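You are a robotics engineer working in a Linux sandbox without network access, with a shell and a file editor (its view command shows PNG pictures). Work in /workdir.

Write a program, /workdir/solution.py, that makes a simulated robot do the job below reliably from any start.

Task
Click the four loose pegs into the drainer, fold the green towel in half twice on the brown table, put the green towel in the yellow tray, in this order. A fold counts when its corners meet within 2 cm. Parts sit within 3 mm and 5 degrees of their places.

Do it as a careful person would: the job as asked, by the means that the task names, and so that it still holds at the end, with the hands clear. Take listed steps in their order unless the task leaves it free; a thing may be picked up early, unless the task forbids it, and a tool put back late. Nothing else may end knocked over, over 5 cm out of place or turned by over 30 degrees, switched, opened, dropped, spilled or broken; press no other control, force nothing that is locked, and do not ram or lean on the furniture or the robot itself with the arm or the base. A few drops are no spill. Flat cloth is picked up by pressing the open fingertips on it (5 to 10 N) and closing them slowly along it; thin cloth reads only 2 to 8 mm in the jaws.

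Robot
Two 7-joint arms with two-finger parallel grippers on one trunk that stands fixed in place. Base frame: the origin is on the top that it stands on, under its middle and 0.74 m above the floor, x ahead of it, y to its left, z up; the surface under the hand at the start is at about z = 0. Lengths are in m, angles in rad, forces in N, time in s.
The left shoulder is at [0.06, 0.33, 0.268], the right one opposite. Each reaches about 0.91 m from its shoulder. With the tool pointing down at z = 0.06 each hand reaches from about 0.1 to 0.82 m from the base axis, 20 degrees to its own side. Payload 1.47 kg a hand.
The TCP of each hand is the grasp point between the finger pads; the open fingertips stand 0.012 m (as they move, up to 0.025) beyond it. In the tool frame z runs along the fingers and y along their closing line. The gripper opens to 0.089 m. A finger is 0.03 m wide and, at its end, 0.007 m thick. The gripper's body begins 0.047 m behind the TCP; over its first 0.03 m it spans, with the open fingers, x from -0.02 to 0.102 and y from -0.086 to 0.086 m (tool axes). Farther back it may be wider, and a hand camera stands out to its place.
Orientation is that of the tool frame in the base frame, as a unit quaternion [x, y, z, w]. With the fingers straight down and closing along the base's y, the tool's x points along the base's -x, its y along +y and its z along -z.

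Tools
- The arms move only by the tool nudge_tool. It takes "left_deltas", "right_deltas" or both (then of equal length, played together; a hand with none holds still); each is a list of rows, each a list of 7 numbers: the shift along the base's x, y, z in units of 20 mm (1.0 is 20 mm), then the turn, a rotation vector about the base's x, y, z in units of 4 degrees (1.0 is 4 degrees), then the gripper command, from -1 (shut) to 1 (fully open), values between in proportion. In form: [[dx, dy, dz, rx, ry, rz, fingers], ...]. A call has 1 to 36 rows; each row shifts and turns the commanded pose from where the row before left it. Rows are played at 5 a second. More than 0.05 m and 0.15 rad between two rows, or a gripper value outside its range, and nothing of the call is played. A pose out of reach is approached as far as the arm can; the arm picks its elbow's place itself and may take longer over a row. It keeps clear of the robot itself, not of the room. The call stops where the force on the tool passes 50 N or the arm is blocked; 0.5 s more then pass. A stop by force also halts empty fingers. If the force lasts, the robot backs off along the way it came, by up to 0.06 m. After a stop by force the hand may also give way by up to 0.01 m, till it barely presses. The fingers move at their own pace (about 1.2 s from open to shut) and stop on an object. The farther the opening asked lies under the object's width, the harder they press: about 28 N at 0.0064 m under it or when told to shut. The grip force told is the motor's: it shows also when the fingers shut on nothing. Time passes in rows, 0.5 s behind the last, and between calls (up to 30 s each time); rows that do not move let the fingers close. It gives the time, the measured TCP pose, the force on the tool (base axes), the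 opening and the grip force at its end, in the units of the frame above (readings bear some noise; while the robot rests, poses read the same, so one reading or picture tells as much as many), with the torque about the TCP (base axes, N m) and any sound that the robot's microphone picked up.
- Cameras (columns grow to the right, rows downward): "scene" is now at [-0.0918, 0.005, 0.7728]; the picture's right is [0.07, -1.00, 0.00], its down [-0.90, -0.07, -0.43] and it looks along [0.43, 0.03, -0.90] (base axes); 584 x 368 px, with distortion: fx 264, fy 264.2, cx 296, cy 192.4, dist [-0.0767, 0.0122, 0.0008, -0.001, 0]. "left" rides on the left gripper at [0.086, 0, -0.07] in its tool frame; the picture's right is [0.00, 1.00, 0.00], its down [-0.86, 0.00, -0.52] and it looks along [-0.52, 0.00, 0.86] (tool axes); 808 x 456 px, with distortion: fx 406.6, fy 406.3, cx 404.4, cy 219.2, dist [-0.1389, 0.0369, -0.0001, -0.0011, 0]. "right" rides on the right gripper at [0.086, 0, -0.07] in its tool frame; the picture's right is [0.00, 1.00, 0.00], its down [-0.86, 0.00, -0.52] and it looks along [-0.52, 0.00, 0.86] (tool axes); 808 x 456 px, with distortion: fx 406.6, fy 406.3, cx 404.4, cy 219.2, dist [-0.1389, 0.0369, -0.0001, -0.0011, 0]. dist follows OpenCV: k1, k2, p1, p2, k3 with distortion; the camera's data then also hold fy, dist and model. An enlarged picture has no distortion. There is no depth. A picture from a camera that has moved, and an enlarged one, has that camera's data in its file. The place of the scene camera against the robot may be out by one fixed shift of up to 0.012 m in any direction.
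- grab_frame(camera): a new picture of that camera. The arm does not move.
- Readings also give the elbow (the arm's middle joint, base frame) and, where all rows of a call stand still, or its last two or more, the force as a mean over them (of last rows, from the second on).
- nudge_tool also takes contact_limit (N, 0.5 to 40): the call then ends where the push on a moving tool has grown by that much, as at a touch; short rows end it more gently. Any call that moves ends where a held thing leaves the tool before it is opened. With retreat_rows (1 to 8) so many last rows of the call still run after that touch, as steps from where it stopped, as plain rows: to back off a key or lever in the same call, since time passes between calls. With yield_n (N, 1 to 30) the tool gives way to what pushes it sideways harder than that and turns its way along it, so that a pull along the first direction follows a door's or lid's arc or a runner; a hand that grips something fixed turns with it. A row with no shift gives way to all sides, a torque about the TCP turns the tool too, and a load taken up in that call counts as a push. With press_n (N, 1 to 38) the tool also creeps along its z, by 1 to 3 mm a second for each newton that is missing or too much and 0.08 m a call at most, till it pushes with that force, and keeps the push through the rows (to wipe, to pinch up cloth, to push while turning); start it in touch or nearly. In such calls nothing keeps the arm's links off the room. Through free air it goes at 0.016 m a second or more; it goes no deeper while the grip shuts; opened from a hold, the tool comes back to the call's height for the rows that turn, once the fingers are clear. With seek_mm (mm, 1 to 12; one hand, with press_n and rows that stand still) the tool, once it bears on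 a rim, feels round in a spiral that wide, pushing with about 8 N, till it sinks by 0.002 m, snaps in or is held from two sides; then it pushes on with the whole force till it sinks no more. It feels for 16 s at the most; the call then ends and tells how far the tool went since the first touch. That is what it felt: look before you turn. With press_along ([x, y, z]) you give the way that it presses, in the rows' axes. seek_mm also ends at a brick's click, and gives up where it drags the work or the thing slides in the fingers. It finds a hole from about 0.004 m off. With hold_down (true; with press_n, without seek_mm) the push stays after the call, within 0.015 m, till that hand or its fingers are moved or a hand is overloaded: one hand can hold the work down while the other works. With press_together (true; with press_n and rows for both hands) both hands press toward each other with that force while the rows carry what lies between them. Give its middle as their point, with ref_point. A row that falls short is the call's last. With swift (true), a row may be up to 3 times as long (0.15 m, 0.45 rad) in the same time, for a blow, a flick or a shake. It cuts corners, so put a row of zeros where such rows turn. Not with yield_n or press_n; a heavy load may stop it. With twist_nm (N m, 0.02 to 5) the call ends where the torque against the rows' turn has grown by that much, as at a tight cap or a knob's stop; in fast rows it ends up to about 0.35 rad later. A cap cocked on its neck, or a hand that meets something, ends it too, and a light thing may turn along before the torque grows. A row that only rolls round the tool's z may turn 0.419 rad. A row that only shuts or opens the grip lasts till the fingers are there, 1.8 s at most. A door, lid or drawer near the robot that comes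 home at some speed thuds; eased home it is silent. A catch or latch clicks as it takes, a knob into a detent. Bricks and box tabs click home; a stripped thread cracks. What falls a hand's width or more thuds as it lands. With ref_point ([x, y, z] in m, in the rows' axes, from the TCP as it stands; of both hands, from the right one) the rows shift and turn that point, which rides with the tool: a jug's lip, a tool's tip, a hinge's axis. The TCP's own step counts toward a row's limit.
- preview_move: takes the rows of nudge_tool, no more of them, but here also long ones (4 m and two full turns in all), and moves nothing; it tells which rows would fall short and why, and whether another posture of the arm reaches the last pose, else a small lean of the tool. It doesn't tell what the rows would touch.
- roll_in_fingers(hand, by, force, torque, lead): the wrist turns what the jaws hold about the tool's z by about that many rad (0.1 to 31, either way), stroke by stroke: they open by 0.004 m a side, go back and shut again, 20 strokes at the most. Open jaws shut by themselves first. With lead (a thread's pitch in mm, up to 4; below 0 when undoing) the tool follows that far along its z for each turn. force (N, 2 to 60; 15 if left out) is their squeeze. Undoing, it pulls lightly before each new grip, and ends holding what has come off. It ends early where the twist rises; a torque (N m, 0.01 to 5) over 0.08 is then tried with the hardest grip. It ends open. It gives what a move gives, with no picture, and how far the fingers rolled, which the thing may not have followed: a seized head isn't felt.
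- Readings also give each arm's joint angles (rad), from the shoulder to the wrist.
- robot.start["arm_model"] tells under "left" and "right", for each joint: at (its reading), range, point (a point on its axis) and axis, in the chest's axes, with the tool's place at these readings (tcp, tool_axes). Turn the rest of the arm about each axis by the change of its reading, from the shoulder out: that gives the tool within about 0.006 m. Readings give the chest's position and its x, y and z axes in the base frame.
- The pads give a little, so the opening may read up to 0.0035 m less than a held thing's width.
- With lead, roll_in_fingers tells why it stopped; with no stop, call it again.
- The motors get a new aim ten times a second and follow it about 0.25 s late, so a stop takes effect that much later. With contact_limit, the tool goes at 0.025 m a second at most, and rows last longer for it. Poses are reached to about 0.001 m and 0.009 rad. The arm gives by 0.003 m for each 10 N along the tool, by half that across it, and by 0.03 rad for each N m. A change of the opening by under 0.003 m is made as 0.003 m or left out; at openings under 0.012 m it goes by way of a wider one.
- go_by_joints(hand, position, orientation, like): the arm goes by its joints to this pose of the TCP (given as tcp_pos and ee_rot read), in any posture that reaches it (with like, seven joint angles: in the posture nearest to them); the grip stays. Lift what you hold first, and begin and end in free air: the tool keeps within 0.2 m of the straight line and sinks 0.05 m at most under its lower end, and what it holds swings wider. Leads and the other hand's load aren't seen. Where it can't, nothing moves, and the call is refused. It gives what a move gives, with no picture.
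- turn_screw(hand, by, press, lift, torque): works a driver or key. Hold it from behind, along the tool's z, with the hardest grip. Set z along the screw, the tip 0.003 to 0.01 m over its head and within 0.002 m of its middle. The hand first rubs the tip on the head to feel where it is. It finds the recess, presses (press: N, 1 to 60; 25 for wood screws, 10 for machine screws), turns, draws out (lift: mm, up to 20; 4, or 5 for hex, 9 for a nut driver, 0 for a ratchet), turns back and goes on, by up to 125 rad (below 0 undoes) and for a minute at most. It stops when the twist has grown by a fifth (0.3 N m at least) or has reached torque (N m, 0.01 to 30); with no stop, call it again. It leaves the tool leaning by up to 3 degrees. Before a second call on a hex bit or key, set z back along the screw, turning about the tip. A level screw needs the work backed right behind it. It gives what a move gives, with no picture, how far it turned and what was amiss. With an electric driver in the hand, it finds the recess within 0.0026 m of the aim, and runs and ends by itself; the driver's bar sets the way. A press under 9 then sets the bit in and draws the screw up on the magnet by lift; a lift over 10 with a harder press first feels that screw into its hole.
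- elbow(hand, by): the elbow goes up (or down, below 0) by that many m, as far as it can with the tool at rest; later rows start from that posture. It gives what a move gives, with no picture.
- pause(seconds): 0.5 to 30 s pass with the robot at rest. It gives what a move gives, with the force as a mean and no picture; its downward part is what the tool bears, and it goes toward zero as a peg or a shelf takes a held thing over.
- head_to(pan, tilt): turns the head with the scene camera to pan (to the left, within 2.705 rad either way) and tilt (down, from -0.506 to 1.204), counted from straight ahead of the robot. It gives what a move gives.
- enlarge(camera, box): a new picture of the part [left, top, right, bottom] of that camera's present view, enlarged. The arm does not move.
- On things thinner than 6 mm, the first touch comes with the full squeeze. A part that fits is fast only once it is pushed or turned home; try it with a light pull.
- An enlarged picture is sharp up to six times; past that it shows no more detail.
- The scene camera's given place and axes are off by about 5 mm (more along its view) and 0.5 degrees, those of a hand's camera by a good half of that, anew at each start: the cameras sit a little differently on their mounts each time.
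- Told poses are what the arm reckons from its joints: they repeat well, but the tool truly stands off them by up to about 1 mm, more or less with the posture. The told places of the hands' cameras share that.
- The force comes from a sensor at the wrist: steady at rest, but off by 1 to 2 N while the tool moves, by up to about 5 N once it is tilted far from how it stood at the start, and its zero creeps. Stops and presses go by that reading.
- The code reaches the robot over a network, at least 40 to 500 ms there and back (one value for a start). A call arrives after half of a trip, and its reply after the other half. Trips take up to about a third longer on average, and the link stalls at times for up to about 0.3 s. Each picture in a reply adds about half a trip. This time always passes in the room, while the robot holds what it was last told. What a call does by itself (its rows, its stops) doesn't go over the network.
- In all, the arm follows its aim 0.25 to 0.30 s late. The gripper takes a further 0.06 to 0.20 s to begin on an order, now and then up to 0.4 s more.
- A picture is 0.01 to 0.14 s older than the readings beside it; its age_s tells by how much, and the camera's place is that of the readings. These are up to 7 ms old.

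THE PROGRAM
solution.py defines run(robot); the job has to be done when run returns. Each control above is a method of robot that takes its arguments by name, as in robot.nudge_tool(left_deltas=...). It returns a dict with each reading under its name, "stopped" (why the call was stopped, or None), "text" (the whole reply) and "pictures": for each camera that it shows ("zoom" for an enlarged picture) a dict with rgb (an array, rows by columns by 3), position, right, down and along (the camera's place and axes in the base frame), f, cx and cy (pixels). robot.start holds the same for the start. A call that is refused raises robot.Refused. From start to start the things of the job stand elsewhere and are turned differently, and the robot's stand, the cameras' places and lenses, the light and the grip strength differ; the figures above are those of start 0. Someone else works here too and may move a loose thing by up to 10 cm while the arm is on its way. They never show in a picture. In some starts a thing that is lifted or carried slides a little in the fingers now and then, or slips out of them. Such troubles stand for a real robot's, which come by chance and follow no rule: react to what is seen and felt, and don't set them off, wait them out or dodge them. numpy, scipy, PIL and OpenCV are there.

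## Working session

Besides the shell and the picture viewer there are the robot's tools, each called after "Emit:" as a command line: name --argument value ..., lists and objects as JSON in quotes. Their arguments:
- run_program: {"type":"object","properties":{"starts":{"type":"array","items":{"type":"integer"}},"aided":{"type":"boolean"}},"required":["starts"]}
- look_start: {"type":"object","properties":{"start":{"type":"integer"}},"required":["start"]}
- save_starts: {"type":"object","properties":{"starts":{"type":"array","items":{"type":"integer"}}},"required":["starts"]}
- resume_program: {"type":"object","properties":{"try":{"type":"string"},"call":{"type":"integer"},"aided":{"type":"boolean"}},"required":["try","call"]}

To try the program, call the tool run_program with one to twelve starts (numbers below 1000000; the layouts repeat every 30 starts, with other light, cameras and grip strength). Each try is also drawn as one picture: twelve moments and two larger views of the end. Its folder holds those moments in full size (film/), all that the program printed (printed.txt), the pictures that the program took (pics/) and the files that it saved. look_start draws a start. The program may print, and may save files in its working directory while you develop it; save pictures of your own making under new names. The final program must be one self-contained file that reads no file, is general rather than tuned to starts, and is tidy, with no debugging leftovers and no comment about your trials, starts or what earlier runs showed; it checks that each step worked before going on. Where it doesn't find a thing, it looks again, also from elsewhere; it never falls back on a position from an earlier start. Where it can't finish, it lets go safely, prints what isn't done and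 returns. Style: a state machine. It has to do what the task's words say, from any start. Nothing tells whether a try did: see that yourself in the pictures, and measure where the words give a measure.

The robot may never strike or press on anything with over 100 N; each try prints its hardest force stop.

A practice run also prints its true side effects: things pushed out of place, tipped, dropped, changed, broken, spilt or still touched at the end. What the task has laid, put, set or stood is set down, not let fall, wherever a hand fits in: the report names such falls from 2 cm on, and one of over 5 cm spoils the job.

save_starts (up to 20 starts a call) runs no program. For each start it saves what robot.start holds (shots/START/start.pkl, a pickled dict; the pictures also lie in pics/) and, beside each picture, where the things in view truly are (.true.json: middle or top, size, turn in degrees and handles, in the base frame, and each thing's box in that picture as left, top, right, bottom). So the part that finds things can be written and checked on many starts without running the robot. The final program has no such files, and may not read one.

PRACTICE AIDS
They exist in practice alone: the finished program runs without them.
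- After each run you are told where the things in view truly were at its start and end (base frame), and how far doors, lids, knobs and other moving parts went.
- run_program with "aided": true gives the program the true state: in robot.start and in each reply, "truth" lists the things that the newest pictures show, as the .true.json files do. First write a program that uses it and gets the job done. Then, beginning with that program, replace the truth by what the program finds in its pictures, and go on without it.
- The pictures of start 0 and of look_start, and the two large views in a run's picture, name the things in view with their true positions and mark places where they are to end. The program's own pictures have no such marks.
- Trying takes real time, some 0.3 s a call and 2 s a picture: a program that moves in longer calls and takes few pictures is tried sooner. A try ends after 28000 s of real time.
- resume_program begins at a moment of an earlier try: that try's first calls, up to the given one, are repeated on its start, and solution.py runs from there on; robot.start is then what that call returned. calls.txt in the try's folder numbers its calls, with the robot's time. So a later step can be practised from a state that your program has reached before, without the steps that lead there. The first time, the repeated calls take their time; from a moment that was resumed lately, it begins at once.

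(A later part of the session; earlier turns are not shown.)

```bash
cd /workdir; cat src/60_spread.py
```

```text
# ---------------------------------------------------------------- the job: spreading the towel
TIPS = 0.025                # the shut fingertips stand this far below the TCP
HOVER_Z = 0.12
ASTRIDE = 0.044             # the opening from which a ridge is pinched up
GENTLE = 0.007              # the opening that holds a bunch of layers without knotting them
ONE_LAYER = (0.0018, 0.003)     # the openings that a ridge of one layer gives
# Trailing the towel from one hand: from the patch's middle toward the hand's own side, and the height.
LANE = ((-0.2, 0.465), (0.02, 0.335), (0.14, 0.215), (0.2, 0.125))
# Trailing the towel from both hands: ahead of the patch's far edge, and above the height where it touches down.
SPREADING = ((0.09, 0.02), (0.0, -0.03), (-0.13, -0.11), (-0.18, -0.15), (-0.2, -0.18))


class Spreader(RoomMaker):
    """The states that get the crumpled towel flat, by moving one hand after the other to its free corners."""

    def __init__(self, robot):
        super().__init__(robot)
        self.holder = None                              # the hand that took the towel last
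        self.facing = dict.fromkeys(HANDS, True)        # whether a hand's camera is on the towel's side of its grip
        self.on_hem = dict.fromkeys(HANDS, False)       # whether a hand holds one layer at a short edge

    def turned(self, hand, turn):
        """The azimuth at which a hand's ridge points toward the other hand, as far as turn allows."""
        return -SIDE[hand] * turn if self.facing[hand] else SIDE[hand] * np.pi / 2

    def abreast(self, ahead, span, z):
        """Both hands side by side, turned toward each other as far as there is room between them."""
        turn = np.interp(span, (0.17, 0.26), (0, np.pi / 2))
        ahead = min(ahead, 0.52 - self.far)
        poses = {hand: easy(hand, self.spot(ahead, SIDE[hand] * span / 2, z), self.turned(hand, turn)) for hand in HANDS}
        return {hand: pose._replace(p=pose.p - at(TIPS * pose.lean, 0.0)) for hand, pose in poses.items()}

    def together(self, *stages, **options):
        self.arms.raise_elbows()
        return self.arms.travel({hand: [stage[hand] for stage in stages] for hand in HANDS}, **options)

    def span(self):
        return distance(*(self.arms.place(hand) for hand in HANDS))

    def zoom_in(self, low, high):
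        bounds = at(list(itertools.product(*zip(low, high))), 0.0)
        cloth = Cloth(self.arms.enlarge("scene", self.head_view, bounds, 4), low, high)
        note_truth(self.arms)
        return cloth

    def overview(self):
        """The towel on the patch, as the head sees it."""
        return self.zoom_in(self.spot(-0.31, -0.29, 0.0)[:2], self.spot(0.10, 0.29, 0.0)[:2])

    def find_towel(self):
        """The towel as the head sees it with both hands out of the way, wherever on the table it lies."""
        self.park(*HANDS)
        cloth = self.zoom_in((-0.05, -0.75), (0.68, 0.75))
        if cloth.area < 0.004:
            raise Setback("the towel was not found")
        return self.zoom_in(cloth.outline.min(0) - 0.07, cloth.outline.max(0) + 0.07)

    def close_look(self, hand, near, reach=0.11, z=0.002):
        return Cloth(self.arms.look(hand), near - reach, near + reach, 0.001, z)

    # pinching
    def hand_fits(self, hand, xy, az, opening):
        """Whether the hand can stand on the table there."""
        frame, other = Box(xy, az, None), self.arms.pose(OTHER[hand])
        body = frame.place([(0.105, 0.025), (0.105, -0.025), (0.0, 0.07), (0.0, -0.07), (-0.04, 0.0)])
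        tips = frame.place(list(itertools.product((-0.016, 0.016), np.linspace(-1, 1, 15) * (opening / 2 + 0.008))))
        return (0.215 < distance(xy, BASE[hand]) < 0.70 and abs(wrap(az - radial(hand, xy))) < np.radians(140)
                and self.has_room(body) and MAST.outside(body).min() > 0.02
                and min(np.linalg.norm(body - point[:2], axis=1).min() for point in (other.p, BASE[OTHER[hand]])) > 0.11
                and self.table.outside(tips).max() < 0.012 and np.abs(self.tray.outside(tips) + 0.002).min() > 0.004
                and min(box.outside(tips).min() for box in (self.block, self.drainer)) > 0.002)

    def ridge_pose(self, hand, ridge):
        """The hand astride a ridge, its camera on the towel's side if there is room; None if it does not fit."""
        return next((Pose(at(ridge.xy, TIPS), az) for az in (ridge.az, ridge.az + np.pi)
                     if self.hand_fits(hand, ridge.xy, az, ASTRIDE)), None)

    def holds(self, hand):
        return self.arms.asked[hand] < 0.02 and self.arms.opening(hand) > 0.0012

    def firm_up(self, hand):
        """Shuts a gentle grip in which only a thin part of the towel lies."""
        if self.arms.asked[hand] == GENTLE and self.arms.opening(hand) < GENTLE + 0.001:
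            self.arms.grip({hand: 0.0})

    def check_holds(self, *hands):
        for hand in hands:
            self.firm_up(hand)
            if not self.holds(hand):
                raise Slipped("the towel slipped out")

    def let_go(self, *hands):
        self.arms.grip({hand: ASTRIDE for hand in hands})

    def touch_down(self, hand, pose, opening):
        self.arms.go(hand, raised(hand, pose, 0.09), pose._replace(p=at(pose.p, 0.05)), step=0.03, opening=opening)
        self.arms.go(hand, pose._replace(p=at(pose.p, 0.012)), contact_limit=4, slack=0.02)

    def nip(self, poses, opening=ASTRIDE, gently=False):
        """Presses the open fingertips on the cloth and closes them slowly; tells whether they all hold it.

        Where a hand leans, the finger that it leans toward stays in place and the other one sweeps the table."""
        arms = self.arms
        for hand, pose in poses.items():
            self.touch_down(hand, pose, opening)
        felt = [arms.place(h)[2] for h in poses]
        arms.ease_fingers({hand: unit(pose.lean) for hand, pose in poses.items()},
                          [*np.arange(opening, 0.0115, -0.004), GENTLE], press_n=10, press_along=[0, 0, -1])
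        felt += [arms.opening(h) for h in poses]
        for rise in (0.004, 0.03, 0.04):
            if any(arms.asked[hand] == GENTLE for hand in poses):
                with contextlib.suppress(Slipped):
                    arms.travel({hand: [arms.shifted(hand, rise * UP)] for hand in poses}, step=0.02, slack=0.02)
                felt += [arms.opening(h) for h in poses]
                for hand in poses:
                    self.firm_up(hand) if gently else arms.grip({hand: 0.0})
        note("nipped", list(poses), felt, "w", [arms.opening(h) for h in poses], [arms.place(h) for h in poses])
        return all(arms.opening(hand) > ONE_LAYER[0] for hand in poses)

    def pinch(self, hand, cloth, corner):
        """Pinches the towel near a corner after a close look at it, wider after a miss; tells whether it holds."""
        arms = self.arms
        for opening in (ASTRIDE, ASTRIDE + 0.008, ASTRIDE + 0.016):
            pose = self.ridge_pose(hand, cloth.ridge(corner))
            if pose is None:
                break
            if distance(arms.place(hand)[:2], pose.p[:2]) > 0.05:
                self.move_over({hand: pose})
            arms.go(hand, raised(hand, pose, HOVER_Z), opening=opening, slack=0.02)
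            cloth = self.close_look(hand, corner.tip)
            near = [c for c in cloth.corners() if distance(c.tip, corner.tip) < 0.045 and abs(wrap(c.inward - corner.inward)) < 1]
            corner = min(near, key=lambda c: distance(c.tip, corner.tip) + 0.01 * c.angle, default=None)
            ridge = corner and cloth.ridge(corner)
            note("corner", hand, corner and tuple(corner), ridge and tuple(ridge), true_near(corner))
            pose = ridge and self.ridge_pose(hand, ridge)
            if pose is None or not arms.reachable({hand: [raised(hand, pose, 0.08), pose]}):
                break
            if self.nip({hand: pose}, opening, gently=True):
                self.holder, self.facing[hand] = hand, pose.az == ridge.az
                self.on_hem[hand] = ridge.on_hem and arms.opening(hand) < ONE_LAYER[1]
                return True
            self.let_go(hand)
        self.park(hand)
        return False

    def ear(self, cloth, picker, held):
        """The free corner, within the picker's reach, that a long edge lying on top joins to the place held; or None."""
        ears = []
        for corner in cloth.corners():
            ridge = cloth.hem_ridge(corner)
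            if ridge and SIDE[picker] * (ridge.xy[1] - held[1]) > 0.18 and self.ridge_pose(picker, ridge):
                line = Box((ridge.xy + held) / 2, heading(held - ridge.xy), np.array([distance(ridge.xy, held), 0.09]))
                run, agreement = cloth.stripe_run(line)
                joined_up, aim = agreement * np.cos(2 * (run - line.yaw)), abs(wrap(ridge.az - line.yaw))
                note("ear", picker, corner.tip, line.size[0], joined_up, aim, true_near(corner))
                if 0.27 < line.size[0] < 0.39 and joined_up > 0.45 and aim < 0.35:
                    ears.append((joined_up - aim - 0.2 * corner.angle, corner))
        return max(ears, key=lambda ear: ear[0])[1] if ears else None

    # states
    def take_corner(self, cloth):
        """Takes the towel, as it lies, by the two corners of a long edge if it can, else by one corner or end."""
        choices = []
        for corner, hand in itertools.product(cloth.corners(), HANDS):
            ridge = cloth.ridge(corner)
            if self.ridge_pose(hand, ridge):
                ear = self.ear(cloth, OTHER[hand], ridge.xy) if ridge.on_hem else None
                merit = (3 + 8 * (corner.tip[0] - self.far) + 2 * (ear is not None) if ridge.on_hem
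                         else 4 * distance(corner.tip, cloth.outline.mean(0)))
                choices.append((merit - 0.15 * corner.angle + 3 * SIDE[hand] * self.mid - 0.3 * distance(corner.tip, BASE[hand]),
                                hand, corner, ear))
        for _, hand, corner, ear in sorted(choices, key=lambda choice: -choice[0])[:4]:
            if self.pinch(hand, cloth, corner):
                both = ear and self.on_hem[hand] and self.pinch(OTHER[hand], cloth, ear)
                self.on_hem = dict.fromkeys(HANDS, False) if both else self.on_hem
                return self.open_up if both else self.take_tail
        raise Setback("no corner of the towel could be pinched")

    def in_lane(self, hand, along, z):
        """A pose over the lane that crosses the patch toward the hand's own side."""
        place = self.spot(-0.11, along * SIDE[hand], z)
        place[1] = np.clip(place[1], BASE[hand][1] - 0.66, BASE[hand][1] + 0.66)
        return easy(hand, place, self.turned(hand, np.pi / 4))

    def draw_out(self):
        """Lifts the towel by the one hand that holds it, and trails it on to the table along that hand's lane."""
        arms, hand = self.arms, self.holder
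        self.park(OTHER[hand])
        start, lane = arms.pose(hand), [self.in_lane(hand, *point) for point in LANE]
        arms.go(hand, easy(hand, at(start.p + (lane[0].p - start.p) / 3, max(start.p[2], 0.38)), start.az), step=0.025)
        self.check_holds(hand)
        arms.raise_elbows()
        arms.swing_to(hand, lane[0], step=0.03, slack=0.03)
        arms.raise_elbows()
        arms.go(hand, *lane[1:], step=0.03)

    def take_tail(self):
        """The hanging towel ends in one of its corners: trails that on to the table and pinches it."""
        holder, picker = self.holder, OTHER[self.holder]
        self.draw_out()
        self.check_holds(holder)
        cloth = self.overview()
        ends = sorted(((SIDE[holder] * corner.tip[1] + 0.02 * corner.angle - 0.05 * cloth.ridge(corner).on_hem, corner)
                       for corner in cloth.corners()), key=lambda end: end[0])
        if any(self.pinch(picker, cloth, corner) for rank, corner in ends[:3] if rank < ends[0][0] + 0.07):
            return self.open_up
        raise Setback("the towel's tail could not be pinched")

    def trail(self, span):
        """Lets the towel down from both hands, drawing it toward the robot so that nothing is tucked under."""
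        hang = np.interp(span, (0.17, 0.28), (0.335, 0.228))
        self.together(self.abreast(-0.03, span, hang + 0.07), self.abreast(SPREADING[0][0], span, hang + 0.055), step=0.03)
        self.together(*(self.abreast(ahead, span, hang + rise) for ahead, rise in SPREADING), step=0.022, slack=0.02)

    def open_up(self):
        """Draws the towel taut between both hands and trails it on to the patch.

        Held by opposite corners it then lies double, and the upper half's stripes lead to the hand that stays."""
        self.together(self.abreast(-0.06, np.clip(self.span(), 0.18, 0.26), 0.33), step=0.03)
        self.together(self.abreast(-0.06, 0.42, 0.33), contact_limit=2)
        note("stretch", self.span(), [self.arms.opening(h) for h in HANDS], self.facing, self.on_hem)
        self.check_holds(*HANDS)
        self.trail(self.span() - 0.008)
        self.check_holds(*HANDS)
        run, _ = self.overview().stripe_run(Box(self.spot(-0.12, 0.0, 0.0)[:2], 0.0, np.array([0.14, 0.3])))
        self.holder = "left" if run > np.pi / 2 else "right"
        note("tilt", np.degrees(run) - 90)
        if abs(run - np.pi / 2) > 0.1 and self.on_hem[self.holder]:
            return self.take_ear
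        self.let_go(*HANDS)
        return self.size_up

    def take_ear(self):
        """The other hand moves to the free corner that shares a long edge with the holder's."""
        holder, picker = self.holder, OTHER[self.holder]
        self.let_go(picker)
        self.park(picker)
        cloth = self.overview()
        ear = self.ear(cloth, picker, self.arms.place(holder)[:2])
        if ear and self.pinch(picker, cloth, ear):
            self.on_hem[holder] = False
            return self.open_up
        self.let_go(holder)
        return self.size_up
```

```bash
cd /workdir; cat src/65_fold.py; cat dev/x_cloth.py dev/rec.py
```

```text
# ---------------------------------------------------------------- the job: folding the towel
LAID_Z = 0.036
# From a hanging fold's touch-down to its place: the share of the way that is left, and the share of the height.
TRAILING = ((1.0, 1.0), (0.72, 0.82), (0.42, 0.52), (0.15, 0.16), (0.0, 0.0))
OVERHANG = 0.023            # the once folded towel's end is laid this far over the tray's rim, to be taken by its faces
END_GRIP = 0.05             # where that end is taken, from its corners
END_OPENING, END_LEAN = 0.036, np.radians(47)
PACKET_OPENING, PACKET_DEPTH, PACKET_LEAN = 0.05, 0.011, np.radians(6)


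def trailing(end, back, hang, drag):
    """Places for a hand that lays what hangs from it down behind itself."""
    run, top = hang - TIPS + drag, hang + 0.004
    return [at(end + run * back, top + 0.04), *(at(end + left * run * back, LAID_Z + high * (top - LAID_Z))
                                                for left, high in TRAILING)]


def pad_at(place, az, lean, toward, opening):
    """The pose that has the tip of the lower pad at that place, the fingers slanting toward a direction."""
    back, upper = at(-np.sin(lean) * toward, np.cos(lean)), at(np.cos(lean) * toward, np.sin(lean))
    reach = np.interp(opening, (0.0, 0.045, MAX_OPENING), (TIPS, 0.0215, 0.012))
    return Pose(place + reach * back + opening / 2 * upper, az, lean * toward)


class Folder(Spreader):
    """The states that fold the towel twice and lay it in the tray."""

    def __init__(self, robot):
        super().__init__(robot)
        self.doubts = 0         # how often the towel has looked flat to the head, but not from close by

    def look_down(self, hand, xy, az, z=0.002):
        above = easy(hand, at(xy, 0.17), az)
        self.move_over({hand: above})
        self.arms.go(hand, above, opening=ASTRIDE, slack=0.02)
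        return self.close_look(hand, xy, 0.2, z)

    def astride_middle(self, hand, edge):
        """The hand on the towel's middle line at the short edge on its side; None unless that edge lies straight."""
        inward, along = -SIDE[hand] * direction(edge.yaw), across(direction(edge.yaw))
        corner = edge.centre - edge.size[0] / 2 * inward
        cloth = self.look_down(hand, corner + 0.11 * along, heading(inward))
        corner = corner + (cloth.edge(corner, inward, along, (0.03, 0.08)) + FRINGE) * along
        if np.isnan(corner).any():
            return None
        middle, runs = TOWEL[1] / 2, np.arange(0.03, 0.3, 0.002)
        inside = cloth.edge(corner, along, inward, (middle - 0.02, middle + 0.02), 0.035)
        stripe = cloth.stripe(corner + 0.01 * inward, along, inward, middle - 0.025, middle + 0.02)
        depth = runs[np.argmin(cloth.profile(cloth.mask, corner, along, inward, runs, (0.03, 0.045, 0.06)) > 0.5)]
        note("end", hand, corner, "stripe", stripe, "depth", depth, "inside", inside)
        if not (abs(stripe - middle) < 0.011 and depth > 0.208 - 0.008 * self.doubts and np.isfinite(inside)):
            return None
        xy = corner + stripe_side(middle, stripe) * along + (inside + HEM_INSIDE) * inward
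        return Pose(at(xy, TIPS), heading(inward)) if self.hand_fits(hand, xy, heading(inward), ASTRIDE) else None

    def size_up(self):
        """Looks at how the towel lies. If it is flat, both hands take its middle line; else it is spread further."""
        cloth = self.find_towel()
        edge = cloth.far_edge()
        note("edge", tuple(edge), cloth.area)
        if abs(edge.size[0] - TOWEL[0]) < 0.025 and edge.size[1] > 0.25 and cloth.area > 0.068:
            self.slide_tray(self.tray_aside)
            poses = {hand: self.astride_middle(hand, edge) for hand in HANDS}
            if all(poses.values()) and not (FORCE_REGRIP and not self.doubts):
                if self.nip(poses):
                    return self.fold_once
                self.let_go(*HANDS)
                return self.size_up
            self.doubts += 1
            self.park(*HANDS)
        return self.take_corner(cloth)

    def fold_once(self):
        """Lifts the towel by its middle line and trails it down double, one end on the tray's rim."""
        arms, side = self.arms, SIDE[self.tray_hand]
        half = np.array([0.0, self.span() / 2 + 0.0015, 0.0])
        self.together({hand: easy(hand, at(arms.place(hand), 0.18), arms.pose(hand).az) for hand in HANDS}, step=0.015)
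        arms.look("left")
        end = self.tray.centre - (0.075, side * (TRAY_SIZE[0] / 2 - OVERHANG + HEM_INSIDE + half[1]))
        way = [{hand: easy(hand, place + SIDE[hand] * half + (hand == self.tray_hand) * 0.02 * UP, -SIDE[hand] * np.pi / 2)
                for hand in HANDS} for place in trailing(end, direction(0.0), TOWEL[1] / 2 + 0.013, 0.035)]
        way = [{hand: pose._replace(p=pose.p - at(TIPS * pose.lean, 0.0)) for hand, pose in stage.items()} for stage in way]
        self.together(way[0], step=0.02)
        self.check_holds(*HANDS)
        arms.look("scene")
        self.together(*way[1:], step=0.012)
        self.check_holds(*HANDS)
        arms.ease_fingers(dict.fromkeys(HANDS, direction(0.0)), np.linspace(0.005, 0.054, 8))
        return self.fold_twice

    def lying_box(self, length):
        """The rectangle of the folded towel, which is that long, found from its part away from the tray."""
        self.park(*HANDS)
        cloth = self.overview()
        part = self.tray.outside(cloth.outline) > (0.06 if length > TOWEL[1] else 0.0)
        box = cloth.box(part if part.any() else slice(None))
        note("box", tuple(box))
        if abs(box.size[1] - 2 * FRINGE - TOWEL[1] / 2) > 0.018 or not -0.11 < box.size[0] - length < 0.035:
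            raise Setback("the towel did not fold as it should")
        shift = SIDE[self.tray_hand] * (length + 2 * FRINGE - box.size[0]) / 2 * (length > TOWEL[1])
        return Box(box.centre + shift * direction(box.yaw), box.yaw, box.size + (2 * abs(shift), 0.0))

    def strip_end(self, hand, strip, inward, z):
        """The place on an end of the once folded towel that lies END_GRIP from its corners."""
        along = across(direction(strip.yaw))
        corner = strip.centre - strip.size[0] / 2 * inward - strip.size[1] / 2 * along
        cloth = self.look_down(hand, corner + END_GRIP * along + 0.02 * inward, heading(-along), z)
        corner = corner + (cloth.edge(corner, inward, along, (0.01, 0.05)) + FRINGE + END_GRIP) * along
        place = corner + (cloth.edge(corner, along, inward, (-0.04, 0.015), 0.035) + FRINGE) * inward
        note("strip end", hand, place)
        if np.isnan(place).any():
            raise Setback("the folded towel's end was not found")
        return place

    def fold_twice(self):
        """Takes the end that overhangs the tray's rim by its faces and turns it over on to the other end."""
        arms, hand = self.arms, self.tray_hand
        strip = self.lying_box(TOWEL[0])
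        toward = -SIDE[hand] * direction(strip.yaw)
        goal = self.strip_end(hand, strip, -toward, 0.003)
        end = self.strip_end(hand, strip, toward, TRAY_RIM + 0.003)
        toward = unit(goal - end)
        az = heading(SIDE[hand] * across(toward))
        runs = np.arange(-0.05, 0.06, 0.0005)
        overhang = runs[self.tray.outside(end + runs[:, None] * toward) < 0].max(initial=-1.0)
        note("overhang", overhang)
        if not 0.004 < overhang < 0.03:
            raise Setback("the towel's end does not lie on the tray's rim")
        start = end + (overhang - 0.006) * toward
        arms.go(hand, *(pad_at(at(start - 0.03 * toward, z), az, END_LEAN, toward, END_OPENING) for z in (0.08, 0.012)),
                step=0.025, opening=END_OPENING)
        arms.go(hand, pad_at(at(start, 0.012), az, END_LEAN, toward, END_OPENING), step=0.008)
        arms.look(hand)
        arms.steer(hand, [(pad_at(at(start + 0.006 * share ** 3 * toward, 0.012 + 0.014 * share), az, END_LEAN, toward, width), width)
                          for share, width in zip(np.linspace(0, 1, 9)[1:], np.linspace(END_OPENING, GENTLE, 9)[1:])])
        arms.grip({hand: 0.0})
        note("end held", arms.opening(hand))
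        arms.look(hand); note_truth(arms)
        self.check_holds(hand)
        last = np.radians(P["end_lean"])
        stop = goal - (0.024 - 0.013 * np.sin(last)) * toward
        way = [pad_at(at(start + share * (stop - start), z), az, lean, toward, 0.003) for share, z, lean in
               ((0.05, 0.065, 0.8 * END_LEAN), (0.2, 0.115, 0.5 * END_LEAN), (0.4, 0.14, 0.0), (0.55, 0.135, -0.3 * last),
                (0.8, 0.08, -0.8 * last), (1.0, 0.012 + 0.013 * np.cos(last), -last))]
        arms.go(hand, *way, step=0.015)
        arms.look(hand); note_truth(arms)
        self.check_holds(hand)
        arms.grip({hand: 0.014})
        arms.go(hand, arms.shifted(hand, at(0.03 * toward, 0.0)), arms.shifted(hand, at(0.04 * toward, 0.03)), step=0.008)
        arms.look(hand); note_truth(arms)
        return self.carry

    def carry(self):
        """Takes the folded towel by its last fold and draws it over the rim into the tray."""
        arms, hand = self.arms, self.tray_hand
        packet = self.lying_box(TOWEL[0] / 2)
        self.slide_tray(self.tray_aside)
        back = -SIDE[hand] * direction(packet.yaw)
        fold, az = packet.centre - packet.size[0] / 2 * back, packet.yaw - np.pi / 2
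        inside = self.look_down(hand, fold, az).edge(fold, across(back), back, (-0.02, 0.02)) + PACKET_DEPTH
        if np.isnan(inside) or not self.nip({hand: Pose(at(fold + inside * back, TIPS), az, PACKET_LEAN * back)}, PACKET_OPENING):
            raise Setback("the folded towel could not be pinched")
        arms.look(hand); note_truth(arms)
        ahead, lean = direction(self.tray.yaw), np.radians(P["drag_lean"])
        ahead = ahead * np.sign(ahead @ -back)
        places = [(arms.place(hand)[:2] - 0.02 * back, 0.02, 0.5), *((self.tray.centre + run * ahead, z, 1.0) for run, z in
                                                                      ((-0.17, 0.042), (-0.07, 0.042), (0.068, 0.02)))]
        arms.go(hand, *(pad_at(at(xy, z), az, share * lean, -ahead, 0.004) for xy, z, share in places), step=0.012)
        arms.look(hand); note_truth(arms)
        self.check_holds(hand)
        arms.ease_fingers({hand: -ahead}, np.linspace(0.005, 0.026, 4))
        arms.go(hand, arms.shifted(hand, at(0.008 * ahead, 0.015)), arms.shifted(hand, at(0.02 * ahead, 0.07)), step=0.01)
        self.park(hand)
        self.look_down(hand, self.tray.centre, radial(hand, self.tray.centre))
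        note_truth(arms)
        return self.tidy_up

    def tidy_up(self):
        self.slide_tray(self.tray_home)
        self.park(*HANDS)
        self.find_towel()
        return None

    def put_down(self):
        """After a setback: lays down the towel if it is held, and lets go."""
        arms = self.arms
        for hand in HANDS:
            self.firm_up(hand)
        holding = [hand for hand in HANDS if self.holds(hand)]
        if any(arms.place(hand)[2] > 0.13 for hand in holding):
            if len(holding) == 2:
                self.trail(min(self.span(), 0.34))
            else:
                self.holder = holding[0]
                self.let_go(OTHER[self.holder])
                self.draw_out()
        if len(holding) == 1 and arms.place(holding[0])[2] > 0.07:
            arms.go(holding[0], self.in_lane(holding[0], 0.17, 0.06), step=0.03)
        self.let_go(*HANDS)
        return self.size_up
import time as _tm, traceback, base64; _t0=_tm.time()
RESUME=None; FORCE_REGRIP=False; P=dict(end_lean=30,drag_lean=35)
def _plain(v): return ('Box',tuple(v)) if isinstance(v,Box) else v
class Dev(Job,Folder):
    n=0
    def pegs_done(self): return self.make_room
    def dump(self,state):
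        d={k:_plain(v) for k,v in self.__dict__.items() if k not in('arms','head_view')}
        with open('states.pkl','ab') as f: _pk.dump(dict(call=_n[2],state=state.__name__,job=d,mount=self.arms.mount,asked=dict(self.arms.asked)),f)
    def restore(self):
        s=_pk.loads(base64.b64decode(RESUME[min(RESUME,key=lambda t:abs(t-self.arms.reading['t']))])); _n[2]=s['call']
        self.__dict__.update({k:Box(*v[1]) if isinstance(v,tuple) and v[0]=='Box' else v for k,v in s['job'].items()})
        self.arms.mount,self.arms.asked=s['mount'],s['asked']; self.n=0
        self.arms.call('pause',seconds=.5); self.head_view=self.arms.look('scene'); return getattr(self,s['state'])
    def go_on(self,state):
        t0=_n[1]
        while state:
            note('state',state.__name__,int(_tm.time()-_t0)); self.dump(state)
            try: state=state()
            except Setback as s:
                note('SETBACK',s); self.arms.look('scene'); note_truth(self.arms); self.n+=1
                if self.n>3 or self.far is None or state.__name__ in STOP_AT: return
                state=self.put_down
            except Exception: note(traceback.format_exc()); return
            if _n[1]-t0>LIMIT and state and state.__name__ not in('fold_once','fold_twice','carry','tidy_up'): return
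    def survey(self):
        nxt=super().survey()
        return self.make_room if self.table.centre[0]>.25 and SKIP_FLIPPED_PEGS else nxt
SKIP_FLIPPED_PEGS=True; LIMIT=480; STOP_AT=('make_room','carry','tidy_up','fold_twice')
def run(robot):
    rng=np.random.default_rng(int(robot.start['pictures']['scene']['rgb'].sum()) if not RESUME else 0)
    if not RESUME: P.update(end_lean=rng.choice([20,40]),drag_lean=rng.choice([0,20,40])); note('P',P)
    j=Dev(robot); j.go_on(j.restore() if RESUME else j.begin)
# development recorder: note() log + every view pickled
import pickle as _pk, os as _os
_log=open('log.txt','w'); _n=[0,0.0,0]; _el=open('elbows.txt','w')
def _fmt(x):
    if isinstance(x,(float,np.floating)): return f'{x:.4g}'
    if isinstance(x,np.ndarray): return np.array2string(x,precision=4,suppress_small=True,separator=',',max_line_width=999).replace(' ','').replace('\n','')
    if isinstance(x,(tuple,list)): return '('+' '.join(_fmt(y) for y in x)+')'
    if isinstance(x,dict): return '{'+' '.join(f'{k}:{_fmt(y)}' for k,y in x.items())+'}'
    return str(x)
def note(*a): print(f'c{_n[2]} t{_n[1]:.0f} v{_n[0]}',*map(_fmt,a),file=_log,flush=True)
_call=Arms.call
def _rec_call(self,control,**kw):
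    _n[2]+=1
    r=_call(self,control,**kw); _n[1]=r.get('t',_n[1])
    if 'left_elbow' in r: print(_n[2],control,*(_fmt(np.round(np.array(r[h+k]),2)) for h in HANDS for k in('_tcp_pos','_elbow','_joint angles')),file=_el,flush=True)
    if r.get('heard') and control!='x': note('heard',r['heard'])
    if r.get('stopped') and 'as much as' not in r['stopped']: note('stopped',r['stopped'])
    if control in('grab_frame','enlarge'):
        _n[0]+=1; cam=kw['camera']; pic=dict(list(r['pictures'].values())[0]); pic['rgb']=cv2.imencode('.jpg',np.ascontiguousarray(pic['rgb']),[cv2.IMWRITE_JPEG_QUALITY,97,cv2.IMWRITE_JPEG_SAMPLING_FACTOR,cv2.IMWRITE_JPEG_SAMPLING_FACTOR_444])[1]
        with open('views.pkl','ab') as f: _pk.dump(dict(n=_n[0],call=_n[2],cam=cam,zoom=control=='enlarge',pic=pic,mount=self.mount.get(cam),tcp={h:self.place(h) for h in HANDS},pose={h:tuple(self.pose(h)) for h in HANDS},w={h:self.opening(h) for h in HANDS},truth=r.get('truth')),f)
    return r
Arms.call=_rec_call
def own_corners(arms):
    return _last.get('own')
_last={}
_call2=Arms.call
def _truth_call(self,control,**kw):
    r=_call2(self,control,**kw)
    for t in r.get('truth') or []:
        if 'own_corners' in t and control in('grab_frame','enlarge'): _last['own']=np.array(t['own_corners']); _last['t']=t
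    return r
Arms.call=_truth_call
def note_truth(arms):
    if 'own' in _last: note('  TRUTH',_last['own'],'open',_last['t'].get('lies_open'),'top',_last['t'].get('top_z'),'tcp',[arms.place(h) for h in HANDS])
def true_near(corner):
    if corner is None or 'own' not in _last: return ''
    d=np.linalg.norm(_last['own'][:,:2]-corner.tip,axis=1); return f'true#{d.argmin()} {d.min()*1000:.0f}mm z{_last["own"][d.argmin(),2]:.3f}'
import time as _tm; _t0=_tm.time()
```

```bash
cd /workdir; cat src/40_towel.py src/58_room.py
```

```text
# ---------------------------------------------------------------- seeing the towel
TOWEL = np.array([0.37, 0.272])
STRIPE_PITCH, STRIPE_WIDTH = 0.068, 0.010       # the pale stripes run along the towel's length
FRINGE = 0.0025                                 # the towel looks this much larger all round
# A pinch leaves a crease, and one near a corner would make the corner stand up. So the towel is
# taken by a ridge that meets a short edge this far from the corner, or that points at the corner.
HEM_ALONG, HEM_INSIDE, NOSE_INSIDE = 0.054, 0.016, 0.045
Corner = namedtuple("Corner", "tip inward angle")
Ridge = namedtuple("Ridge", "xy az on_hem")     # az: from the ridge's outer end into the cloth


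def disc(radius):
    cells = int(round(radius))
    return cv2.getStructuringElement(cv2.MORPH_ELLIPSE, (2 * cells + 1, 2 * cells + 1))


def stripe_side(guess, middle):
    """The place nearest to a guess that lies within the stripe with that middle."""
    return np.clip(guess, middle - STRIPE_WIDTH / 2, middle + STRIPE_WIDTH / 2)


class Cloth:
    """The towel's outline on the table as one view shows it: its green, and the pale stripes next to that."""

    def __init__(self, view, low, high, step=0.0015, z=0.002):
        self.grid = grid = Grid(low, high, step)
        pixels = view.project(grid.level(z))
        self.seen = view.shows(pixels, 1)
        red, green, blue = (sample(plane, pixels) for plane in view.colours)
        tint = (green - red) / (green + red + 10)
        core = (tint > 0.06) & (green > 1.08 * blue) & (green > 22)
        core = cv2.morphologyEx(core.astype(np.uint8), cv2.MORPH_OPEN, disc(0.002 / step))
        beyond = cv2.distanceTransform(1 - core, cv2.DIST_L2, 3) * step
        wood = tint[(beyond < 0.06) & (tint < -0.06) & (blue > 0.35 * green)]
        pale = (tint > (0.52 * np.median(wood) if wood.size else -0.06)) & (blue > 0.52 * green) & (green > 45)
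        mask = (core | (pale & (beyond < 0.016))).astype(np.uint8)
        mask = cv2.morphologyEx(cv2.morphologyEx(mask, cv2.MORPH_CLOSE, disc(0.002 / step)), cv2.MORPH_OPEN, disc(1))
        outline = max(cv2.findContours(mask, cv2.RETR_EXTERNAL, cv2.CHAIN_APPROX_NONE)[0], key=cv2.contourArea,
                      default=np.zeros((1, 1, 2), np.int32))
        self.mask = cv2.drawContours(np.zeros_like(mask), [outline], 0, 1, cv2.FILLED)
        plain = np.median(tint[core > 0]) if core.any() else 1.0
        self.stripes = (np.clip(1.4 - 2 * tint / plain, 0, 1) * self.mask).astype(np.float32)
        self.cells = outline[:, 0]
        self.outline = grid.place(self.cells)
        self.true_edge = ndimage.binary_erosion(self.seen, iterations=3)[self.cells[:, 1], self.cells[:, 0]]
        self.area = self.mask.sum() * step ** 2

    def covers(self, xy):
        return sample(self.mask, self.grid.cell(xy)) > 0

    def box(self, part=slice(None)):
        """The smallest rectangle round (part of) the outline, its longer side first and pointing to the left."""
        centre, size, angle = cv2.minAreaRect(self.outline[part].astype(np.float32))
        return Box(np.array(centre), np.radians(angle + 90 * (size[1] > size[0])) % np.pi, np.sort(size)[::-1])

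    def corners(self, radius=0.03, widest=np.radians(150)):
        """The outline's corners, the sharpest first."""
        kernel = disc(radius / self.grid.step).astype(np.float32)
        offsets = np.arange(len(kernel), dtype=np.float32) - len(kernel) // 2
        columns, rows = self.cells.T

        def summed(weights, image):
            return cv2.filter2D(image.astype(np.float32), -1, weights, borderType=cv2.BORDER_CONSTANT)[rows, columns]

        angles = 2 * np.pi * summed(kernel / kernel.sum(), self.mask | ~self.seen)
        inward = np.arctan2(summed(kernel * offsets[:, None], self.mask), summed(kernel * offsets, self.mask))
        found = []
        for k in np.argsort(angles)[:np.sum(angles < widest)]:
            near = np.linalg.norm(self.outline - self.outline[k], axis=1) < 0.6 * radius
            if angles[k] <= angles[near].min() and not near[found].any():
                found.append(k)
        return [Corner(self.outline[k], float(inward[k]), float(angles[k])) for k in found]

    def far_edge(self):
        """The straight edge that faces away from the robot, as a Box that points left; no length if there is none."""
        rows = self.mask.any(1)
        far = np.stack([np.where(self.mask, self.grid.xy[..., 0], -1.0).max(1), self.grid.xy[:, 0, 1]], 1)[rows]
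        yaws = np.radians(np.arange(68, 112.1, 0.5))
        depths = across(direction(yaws)) @ far.T
        on_edge = np.abs(depths - np.median(depths, 1, keepdims=True)) < 0.005
        points = far[on_edge[on_edge.sum(1).argmax()]]
        if len(points) < 10:
            return Box(far.mean(0), np.pi / 2, np.zeros(2))
        frame = Box(points.mean(0), np.pi / 2 - np.arctan(np.polyfit(points[:, 1], points[:, 0], 1)[0]), None)
        runs, depths = frame.local(self.outline).T
        runs = runs[depths < 0.09]
        return Box(frame.place(((runs.min() + runs.max()) / 2, 0.0)), frame.yaw,
                   np.array([np.ptp(runs), len(points) * self.grid.step / np.sin(frame.yaw)]))

    def edge(self, start, along, inward, band, reach=0.025):
        """How far inward of a line the outline runs, over a band along the line; nan if it isn't seen there."""
        points = self.outline[self.true_edge] - start
        run, depth = points @ along, points @ inward
        depth = depth[(run > band[0]) & (run < band[1]) & (np.abs(depth) < reach)]
        return float(np.median(depth)) if len(depth) * self.grid.step > 0.4 * (band[1] - band[0]) else np.nan

    def profile(self, image, start, along, inward, runs, depths):
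        """For each run along a line: a map's mean over the depths inward of it."""
        places = start + np.asarray(runs)[:, None, None] * along + np.asarray(depths)[:, None] * inward
        return sample(image.astype(np.float32), self.grid.cell(places)).mean(1)

    def stripe(self, start, along, inward, low, high):
        """How far along a short edge a stripe meets it, between low and high; nan if none does."""
        runs = np.arange(low, high, 0.001)
        pale = ndimage.uniform_filter1d(self.profile(self.stripes, start, along, inward, runs,
                                                     np.linspace(0.006, 0.036, 11)), 5)
        band = (np.abs(runs - runs[pale.argmax()]) < STRIPE_WIDTH) & (pale > 0.5 * pale.max())
        return float(runs[band].mean()) if pale.max() > 0.6 else np.nan

    def stripe_run(self, within=None):
        """The stripes' direction (in a Box, if one is given), and from 0 to 1 how well they agree on it."""
        pale = cv2.GaussianBlur(self.stripes, (0, 0), 0.002 / self.grid.step)
        inside = cv2.erode(self.mask, disc(0.006 / self.grid.step)) > 0
        if within is not None:
            inside &= within.outside(self.grid.xy) < 0
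        doubled = -(cv2.Sobel(pale, -1, 1, 0) + 1j * cv2.Sobel(pale, -1, 0, 1))[inside] ** 2
        return float(np.angle(doubled.sum()) / 2 % np.pi), float(np.abs(doubled.sum()) / (np.abs(doubled).sum() + 1e-9))

    def hem_ridge(self, corner):
        """The ridge on a corner's short edge, if that lies flat and free up to its first stripe; else None."""
        index = np.linalg.norm(self.outline - corner.tip, axis=1).argmin()
        runs = np.arange(-0.04, 0.09, 0.001)
        for way in (1, -1):
            points = self.outline[(index + way * np.arange(1 + len(self.outline) // 2)) % len(self.outline)]
            away = np.maximum.accumulate(np.linalg.norm(points - points[0], axis=1))
            part = points[(away > 0.022) & (away < 0.078)]
            if len(part) < 10:
                continue
            _, spreads, (along, _) = np.linalg.svd(part - part.mean(0), full_matrices=False)
            along = along * np.sign(along @ (part[-1] - points[0]))
            inward = across(along) * np.sign(across(along) @ direction(corner.inward))
            start = part.mean(0) + along * ((points[0] - part.mean(0)) @ along)
            stripe = self.stripe(start, along, inward, 0.03, 0.088)
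            between = (runs > stripe - 0.045) & (runs < stripe - 0.012)
            pale, covered = (self.profile(image, start, along, inward, runs, np.linspace(low, 0.038, 9))
                             for image, low in ((self.stripes, 0.006), (self.mask, 0.028)))
            if (between.any() and spreads[1] / np.sqrt(len(part)) < 0.002 and pale[between].mean() < 0.2
                    and covered[between].min() > 0.5):
                long_edge = stripe_side(runs[covered > 0.5][0] + FRINGE + STRIPE_PITCH, stripe) - STRIPE_PITCH
                return Ridge(start + (long_edge + HEM_ALONG) * along + HEM_INSIDE * inward, heading(inward), True)
        return None

    def nose_ridge(self, corner):
        """A ridge that points at a corner, in the middle of the cloth behind it."""
        offsets = self.grid.xy[self.mask > 0] - corner.tip
        behind = offsets[np.abs(np.linalg.norm(offsets, axis=1) - NOSE_INSIDE) < 0.01]
        inward = unit(behind.mean(0)) if len(behind) else direction(corner.inward)
        return Ridge(corner.tip + NOSE_INSIDE * inward, heading(inward), False)

    def ridge(self, corner):
        return self.hem_ridge(corner) or self.nose_ridge(corner)
# ---------------------------------------------------------------- the job: room for the towel
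CLEAR_Z = 0.24                      # from this height on a hand may move freely over the drainer's pegs
PATCH = np.array([0.28, 0.45])      # the free table that the towel needs
TRAY_ASIDE = 0.36                   # from the patch's middle to the tray's, which then lies lengthwise beside it
RIM_GRIP_Z, RIM_OPENING = 0.036, 0.026
MAST = Box(np.zeros(2), 0.0, np.array([0.15, 0.08]))


def spread_over(box):
    return box.place(box.size * np.array(list(itertools.product(np.linspace(-0.5, 0.5, 13), repeat=2))))


def tray_way(start, goal):
    """The tray's places from start to goal; it turns while it is farthest from the arms' bases."""
    bend = (goal.centre[0], start.centre[1]) if goal.centre[0] > start.centre[0] else (start.centre[0], goal.centre[1])
    stops = np.array([(*start.centre, start.yaw), (*bend, min(start, goal, key=lambda box: box.centre[0]).yaw),
                      (*goal.centre, goal.yaw)])
    places = np.array([np.interp(np.linspace(0, 2, 13), range(3), part) for part in stops.T]).T
    return [Box(place[:2], place[2], TRAY_SIZE) for place in places]


def turned_like(box, other):
    """The same rectangle, its yaw counted within a quarter turn of another's."""
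    return box._replace(yaw=other.yaw + wrap(2 * (box.yaw - other.yaw)) / 2)


class RoomMaker(Worker):
    """Chooses a free patch of table for the towel; slides the tray next to it and, later, back."""

    def __init__(self, robot):
        super().__init__(robot)
        self.far = self.mid = self.tray_home = self.tray_aside = None

    def spot(self, ahead, left, z):
        """A place counted from the middle of the patch's far edge."""
        return np.array([self.far + ahead, self.mid + left, z])

    def move_over(self, goals, opening=None):
        """Takes empty hands over everything on the table to poses or, where these are low, to above them."""
        arms = self.arms
        goals = {hand: easy(hand, at(goal.p, max(goal.p[2], CLEAR_Z)), goal.az) for hand, goal in goals.items()}
        lifts = {hand: [easy(hand, at(arms.place(hand), CLEAR_Z), arms.pose(hand).az)]
                 for hand in goals if arms.place(hand)[2] < CLEAR_Z - 0.01}
        if lifts:
            arms.raise_elbows()
            arms.travel(lifts, slack=0.02)
        for hand, goal in goals.items():
            if distance(arms.place(hand), goal.p) > 0.01 or abs(wrap(arms.pose(hand).az - goal.az)) > 0.05:
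                arms.take_posture(hand, goal)
            if opening is not None and arms.asked[hand] != opening:
                arms.grip({hand: opening})

    def park(self, *hands):
        """Takes empty hands up and out of the head's view of the patch."""
        self.move_over({hand: Pose(np.array([0.36, SIDE[hand] * max(SIDE[hand] * self.mid + 0.38, 0.22), 0.26]), 0.0)
                        for hand in hands})

    @property
    def tray_hand(self):
        return "left" if self.tray.centre[1] > self.drainer.centre[1] else "right"

    def has_room(self, points):
        """Whether parts of a low hand may be there: clear of the drainer's pegs and of walls behind the table."""
        return (self.drainer._replace(size=RACK_SIZE).outside(points).min() > 0 and points[:, 0].max() < 0.59
                and np.abs(points[:, 1] - self.table.centre[1]).max() < TABLE_SIZE[1] / 2 + 0.05)

    def choose_patch(self):
        side, front = SIDE[self.tray_hand], self.table.centre[0] + TABLE_SIZE[0] / 2
        self.far = min(front - 0.025, 0.46)
        fixed = np.concatenate([spread_over(box) for box in (self.drainer, self.block)])
        plans = []
        for mid in np.arange(-0.33, 0.335, 0.005):
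            patch = Box(np.array([self.far - 0.11, mid]), 0.0, PATCH)
            tray = turned_like(Box(np.array([self.far - 0.092, mid + side * TRAY_ASIDE]), np.pi / 2, TRAY_SIZE), self.tray)
            if (side * (mid - self.drainer.centre[1]) > 0 and patch.outside(fixed).min() > 0
                    and self.table.outside(spread_over(tray)).max() < 0.005):
                elbow_room = min(patch.outside(spread_over(self.drainer)).min(), 0.02)
                plans.append((abs(mid) + 0.3 * distance(tray.centre, self.tray.centre) - 3 * elbow_room, mid, tray))
        if not plans:
            raise Setback("there is no room for the towel")
        _, self.mid, self.tray_aside = min(plans, key=lambda plan: plan[0])
        note("plan", self.far, self.mid, "tray", tuple(self.tray), "->", self.tray_aside.centre)

    def look_at_tray(self):
        """Finds the tray afresh with the hand's camera; gives the view."""
        hand = self.tray_hand
        for outward in (0.08, 0.14):
            place = self.tray.centre + outward * direction(radial(hand, self.tray.centre))
            place[1] = np.clip(place[1], *(self.table.centre[1] + np.array([-0.55, 0.55])))
            self.move_over({hand: easy(hand, at(place, 0.33))}, MAX_OPENING)
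            view = self.arms.look(hand)
            tray = find_tray([view], self.table)
            if tray:
                self.tray = turned_like(tray, self.tray)
                return view
        raise Setback("the tray is no longer where it was")

    def rim_grip(self, way, towel):
        """The hand's poses along the tray's way, holding the rim where the towel is not in the way."""
        hand, grips = self.tray_hand, []
        for axis, sign, share, turn in itertools.product((0, 1), (-1, 1), (-0.25, 0.0, 0.25), (-1, 1)):
            poses = [Pose(at(tray.place((TRAY_SIZE - 0.004) * np.roll((sign / 2, share), axis)), RIM_GRIP_Z),
                          tray.yaw + (axis + turn) * np.pi / 2) for tray in way]
            reaches = [distance(pose.p[:2], BASE[hand]) for pose in poses]
            twist = max(abs(wrap(pose.az - radial(hand, pose.p))) for pose in poses)
            ends = [Box(pose.p[:2], pose.az, None).place([(0.105, 0.0), (0.0, 0.07), (0.0, -0.07)]) for pose in poses]
            if 0.225 < min(reaches) and max(reaches) < 0.66 and twist < 2.4 and self.has_room(np.concatenate(ends)):
                xy = poses[0].p[:2]
                free = np.linalg.norm(towel.outline - xy, axis=1).min() * (-1 if towel.covers(xy) else 1)
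                grips.append((min(free, 0.04) - 0.01 * abs(share) - 0.002 * twist, poses))
        if not grips:
            raise Setback("the tray's rim cannot be reached")
        return max(grips, key=lambda grip: grip[0])[1]

    def slide_tray(self, goal):
        """Takes the tray by its rim and slides it to the goal, unless it stands there."""
        arms, hand = self.arms, self.tray_hand
        for _ in range(3):
            view = self.look_at_tray()
            self.tray_home = self.tray_home or self.tray
            note("tray now", self.tray.centre - goal.centre, self.tray.yaw - goal.yaw)
            if distance(self.tray.centre, goal.centre) < 0.012 and abs(self.tray.yaw - goal.yaw) < 0.06:
                return
            towel = Cloth(view, self.tray.centre - 0.24, self.tray.centre + 0.24, 0.002, z=0.012)
            first, *way = self.rim_grip(tray_way(self.tray, goal), towel)
            self.move_over({hand: first})
            arms.go(hand, raised(hand, first, 0.13), first._replace(p=at(first.p, 0.06)), opening=RIM_OPENING)
            if not arms.go(hand, first, contact_limit=5):
                arms.grip({hand: 0.0})
                note("rim", first.p, first.az, arms.opening(hand), arms.force(hand))
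                if 0.0005 < arms.opening(hand) < 0.008:
                    arms.go(hand, *(pose._replace(p=pose.p + 0.001 * UP) for pose in way), step=0.012)
                    self.tray = goal
                arms.grip({hand: RIM_OPENING})
            arms.go(hand, arms.shifted(hand, 0.1 * UP), step=0.03)
        raise Setback("the tray did not follow")

    def make_room(self):
        self.choose_patch()
        self.park(OTHER[self.tray_hand])
        self.slide_tray(self.tray_aside)
        return self.size_up
```

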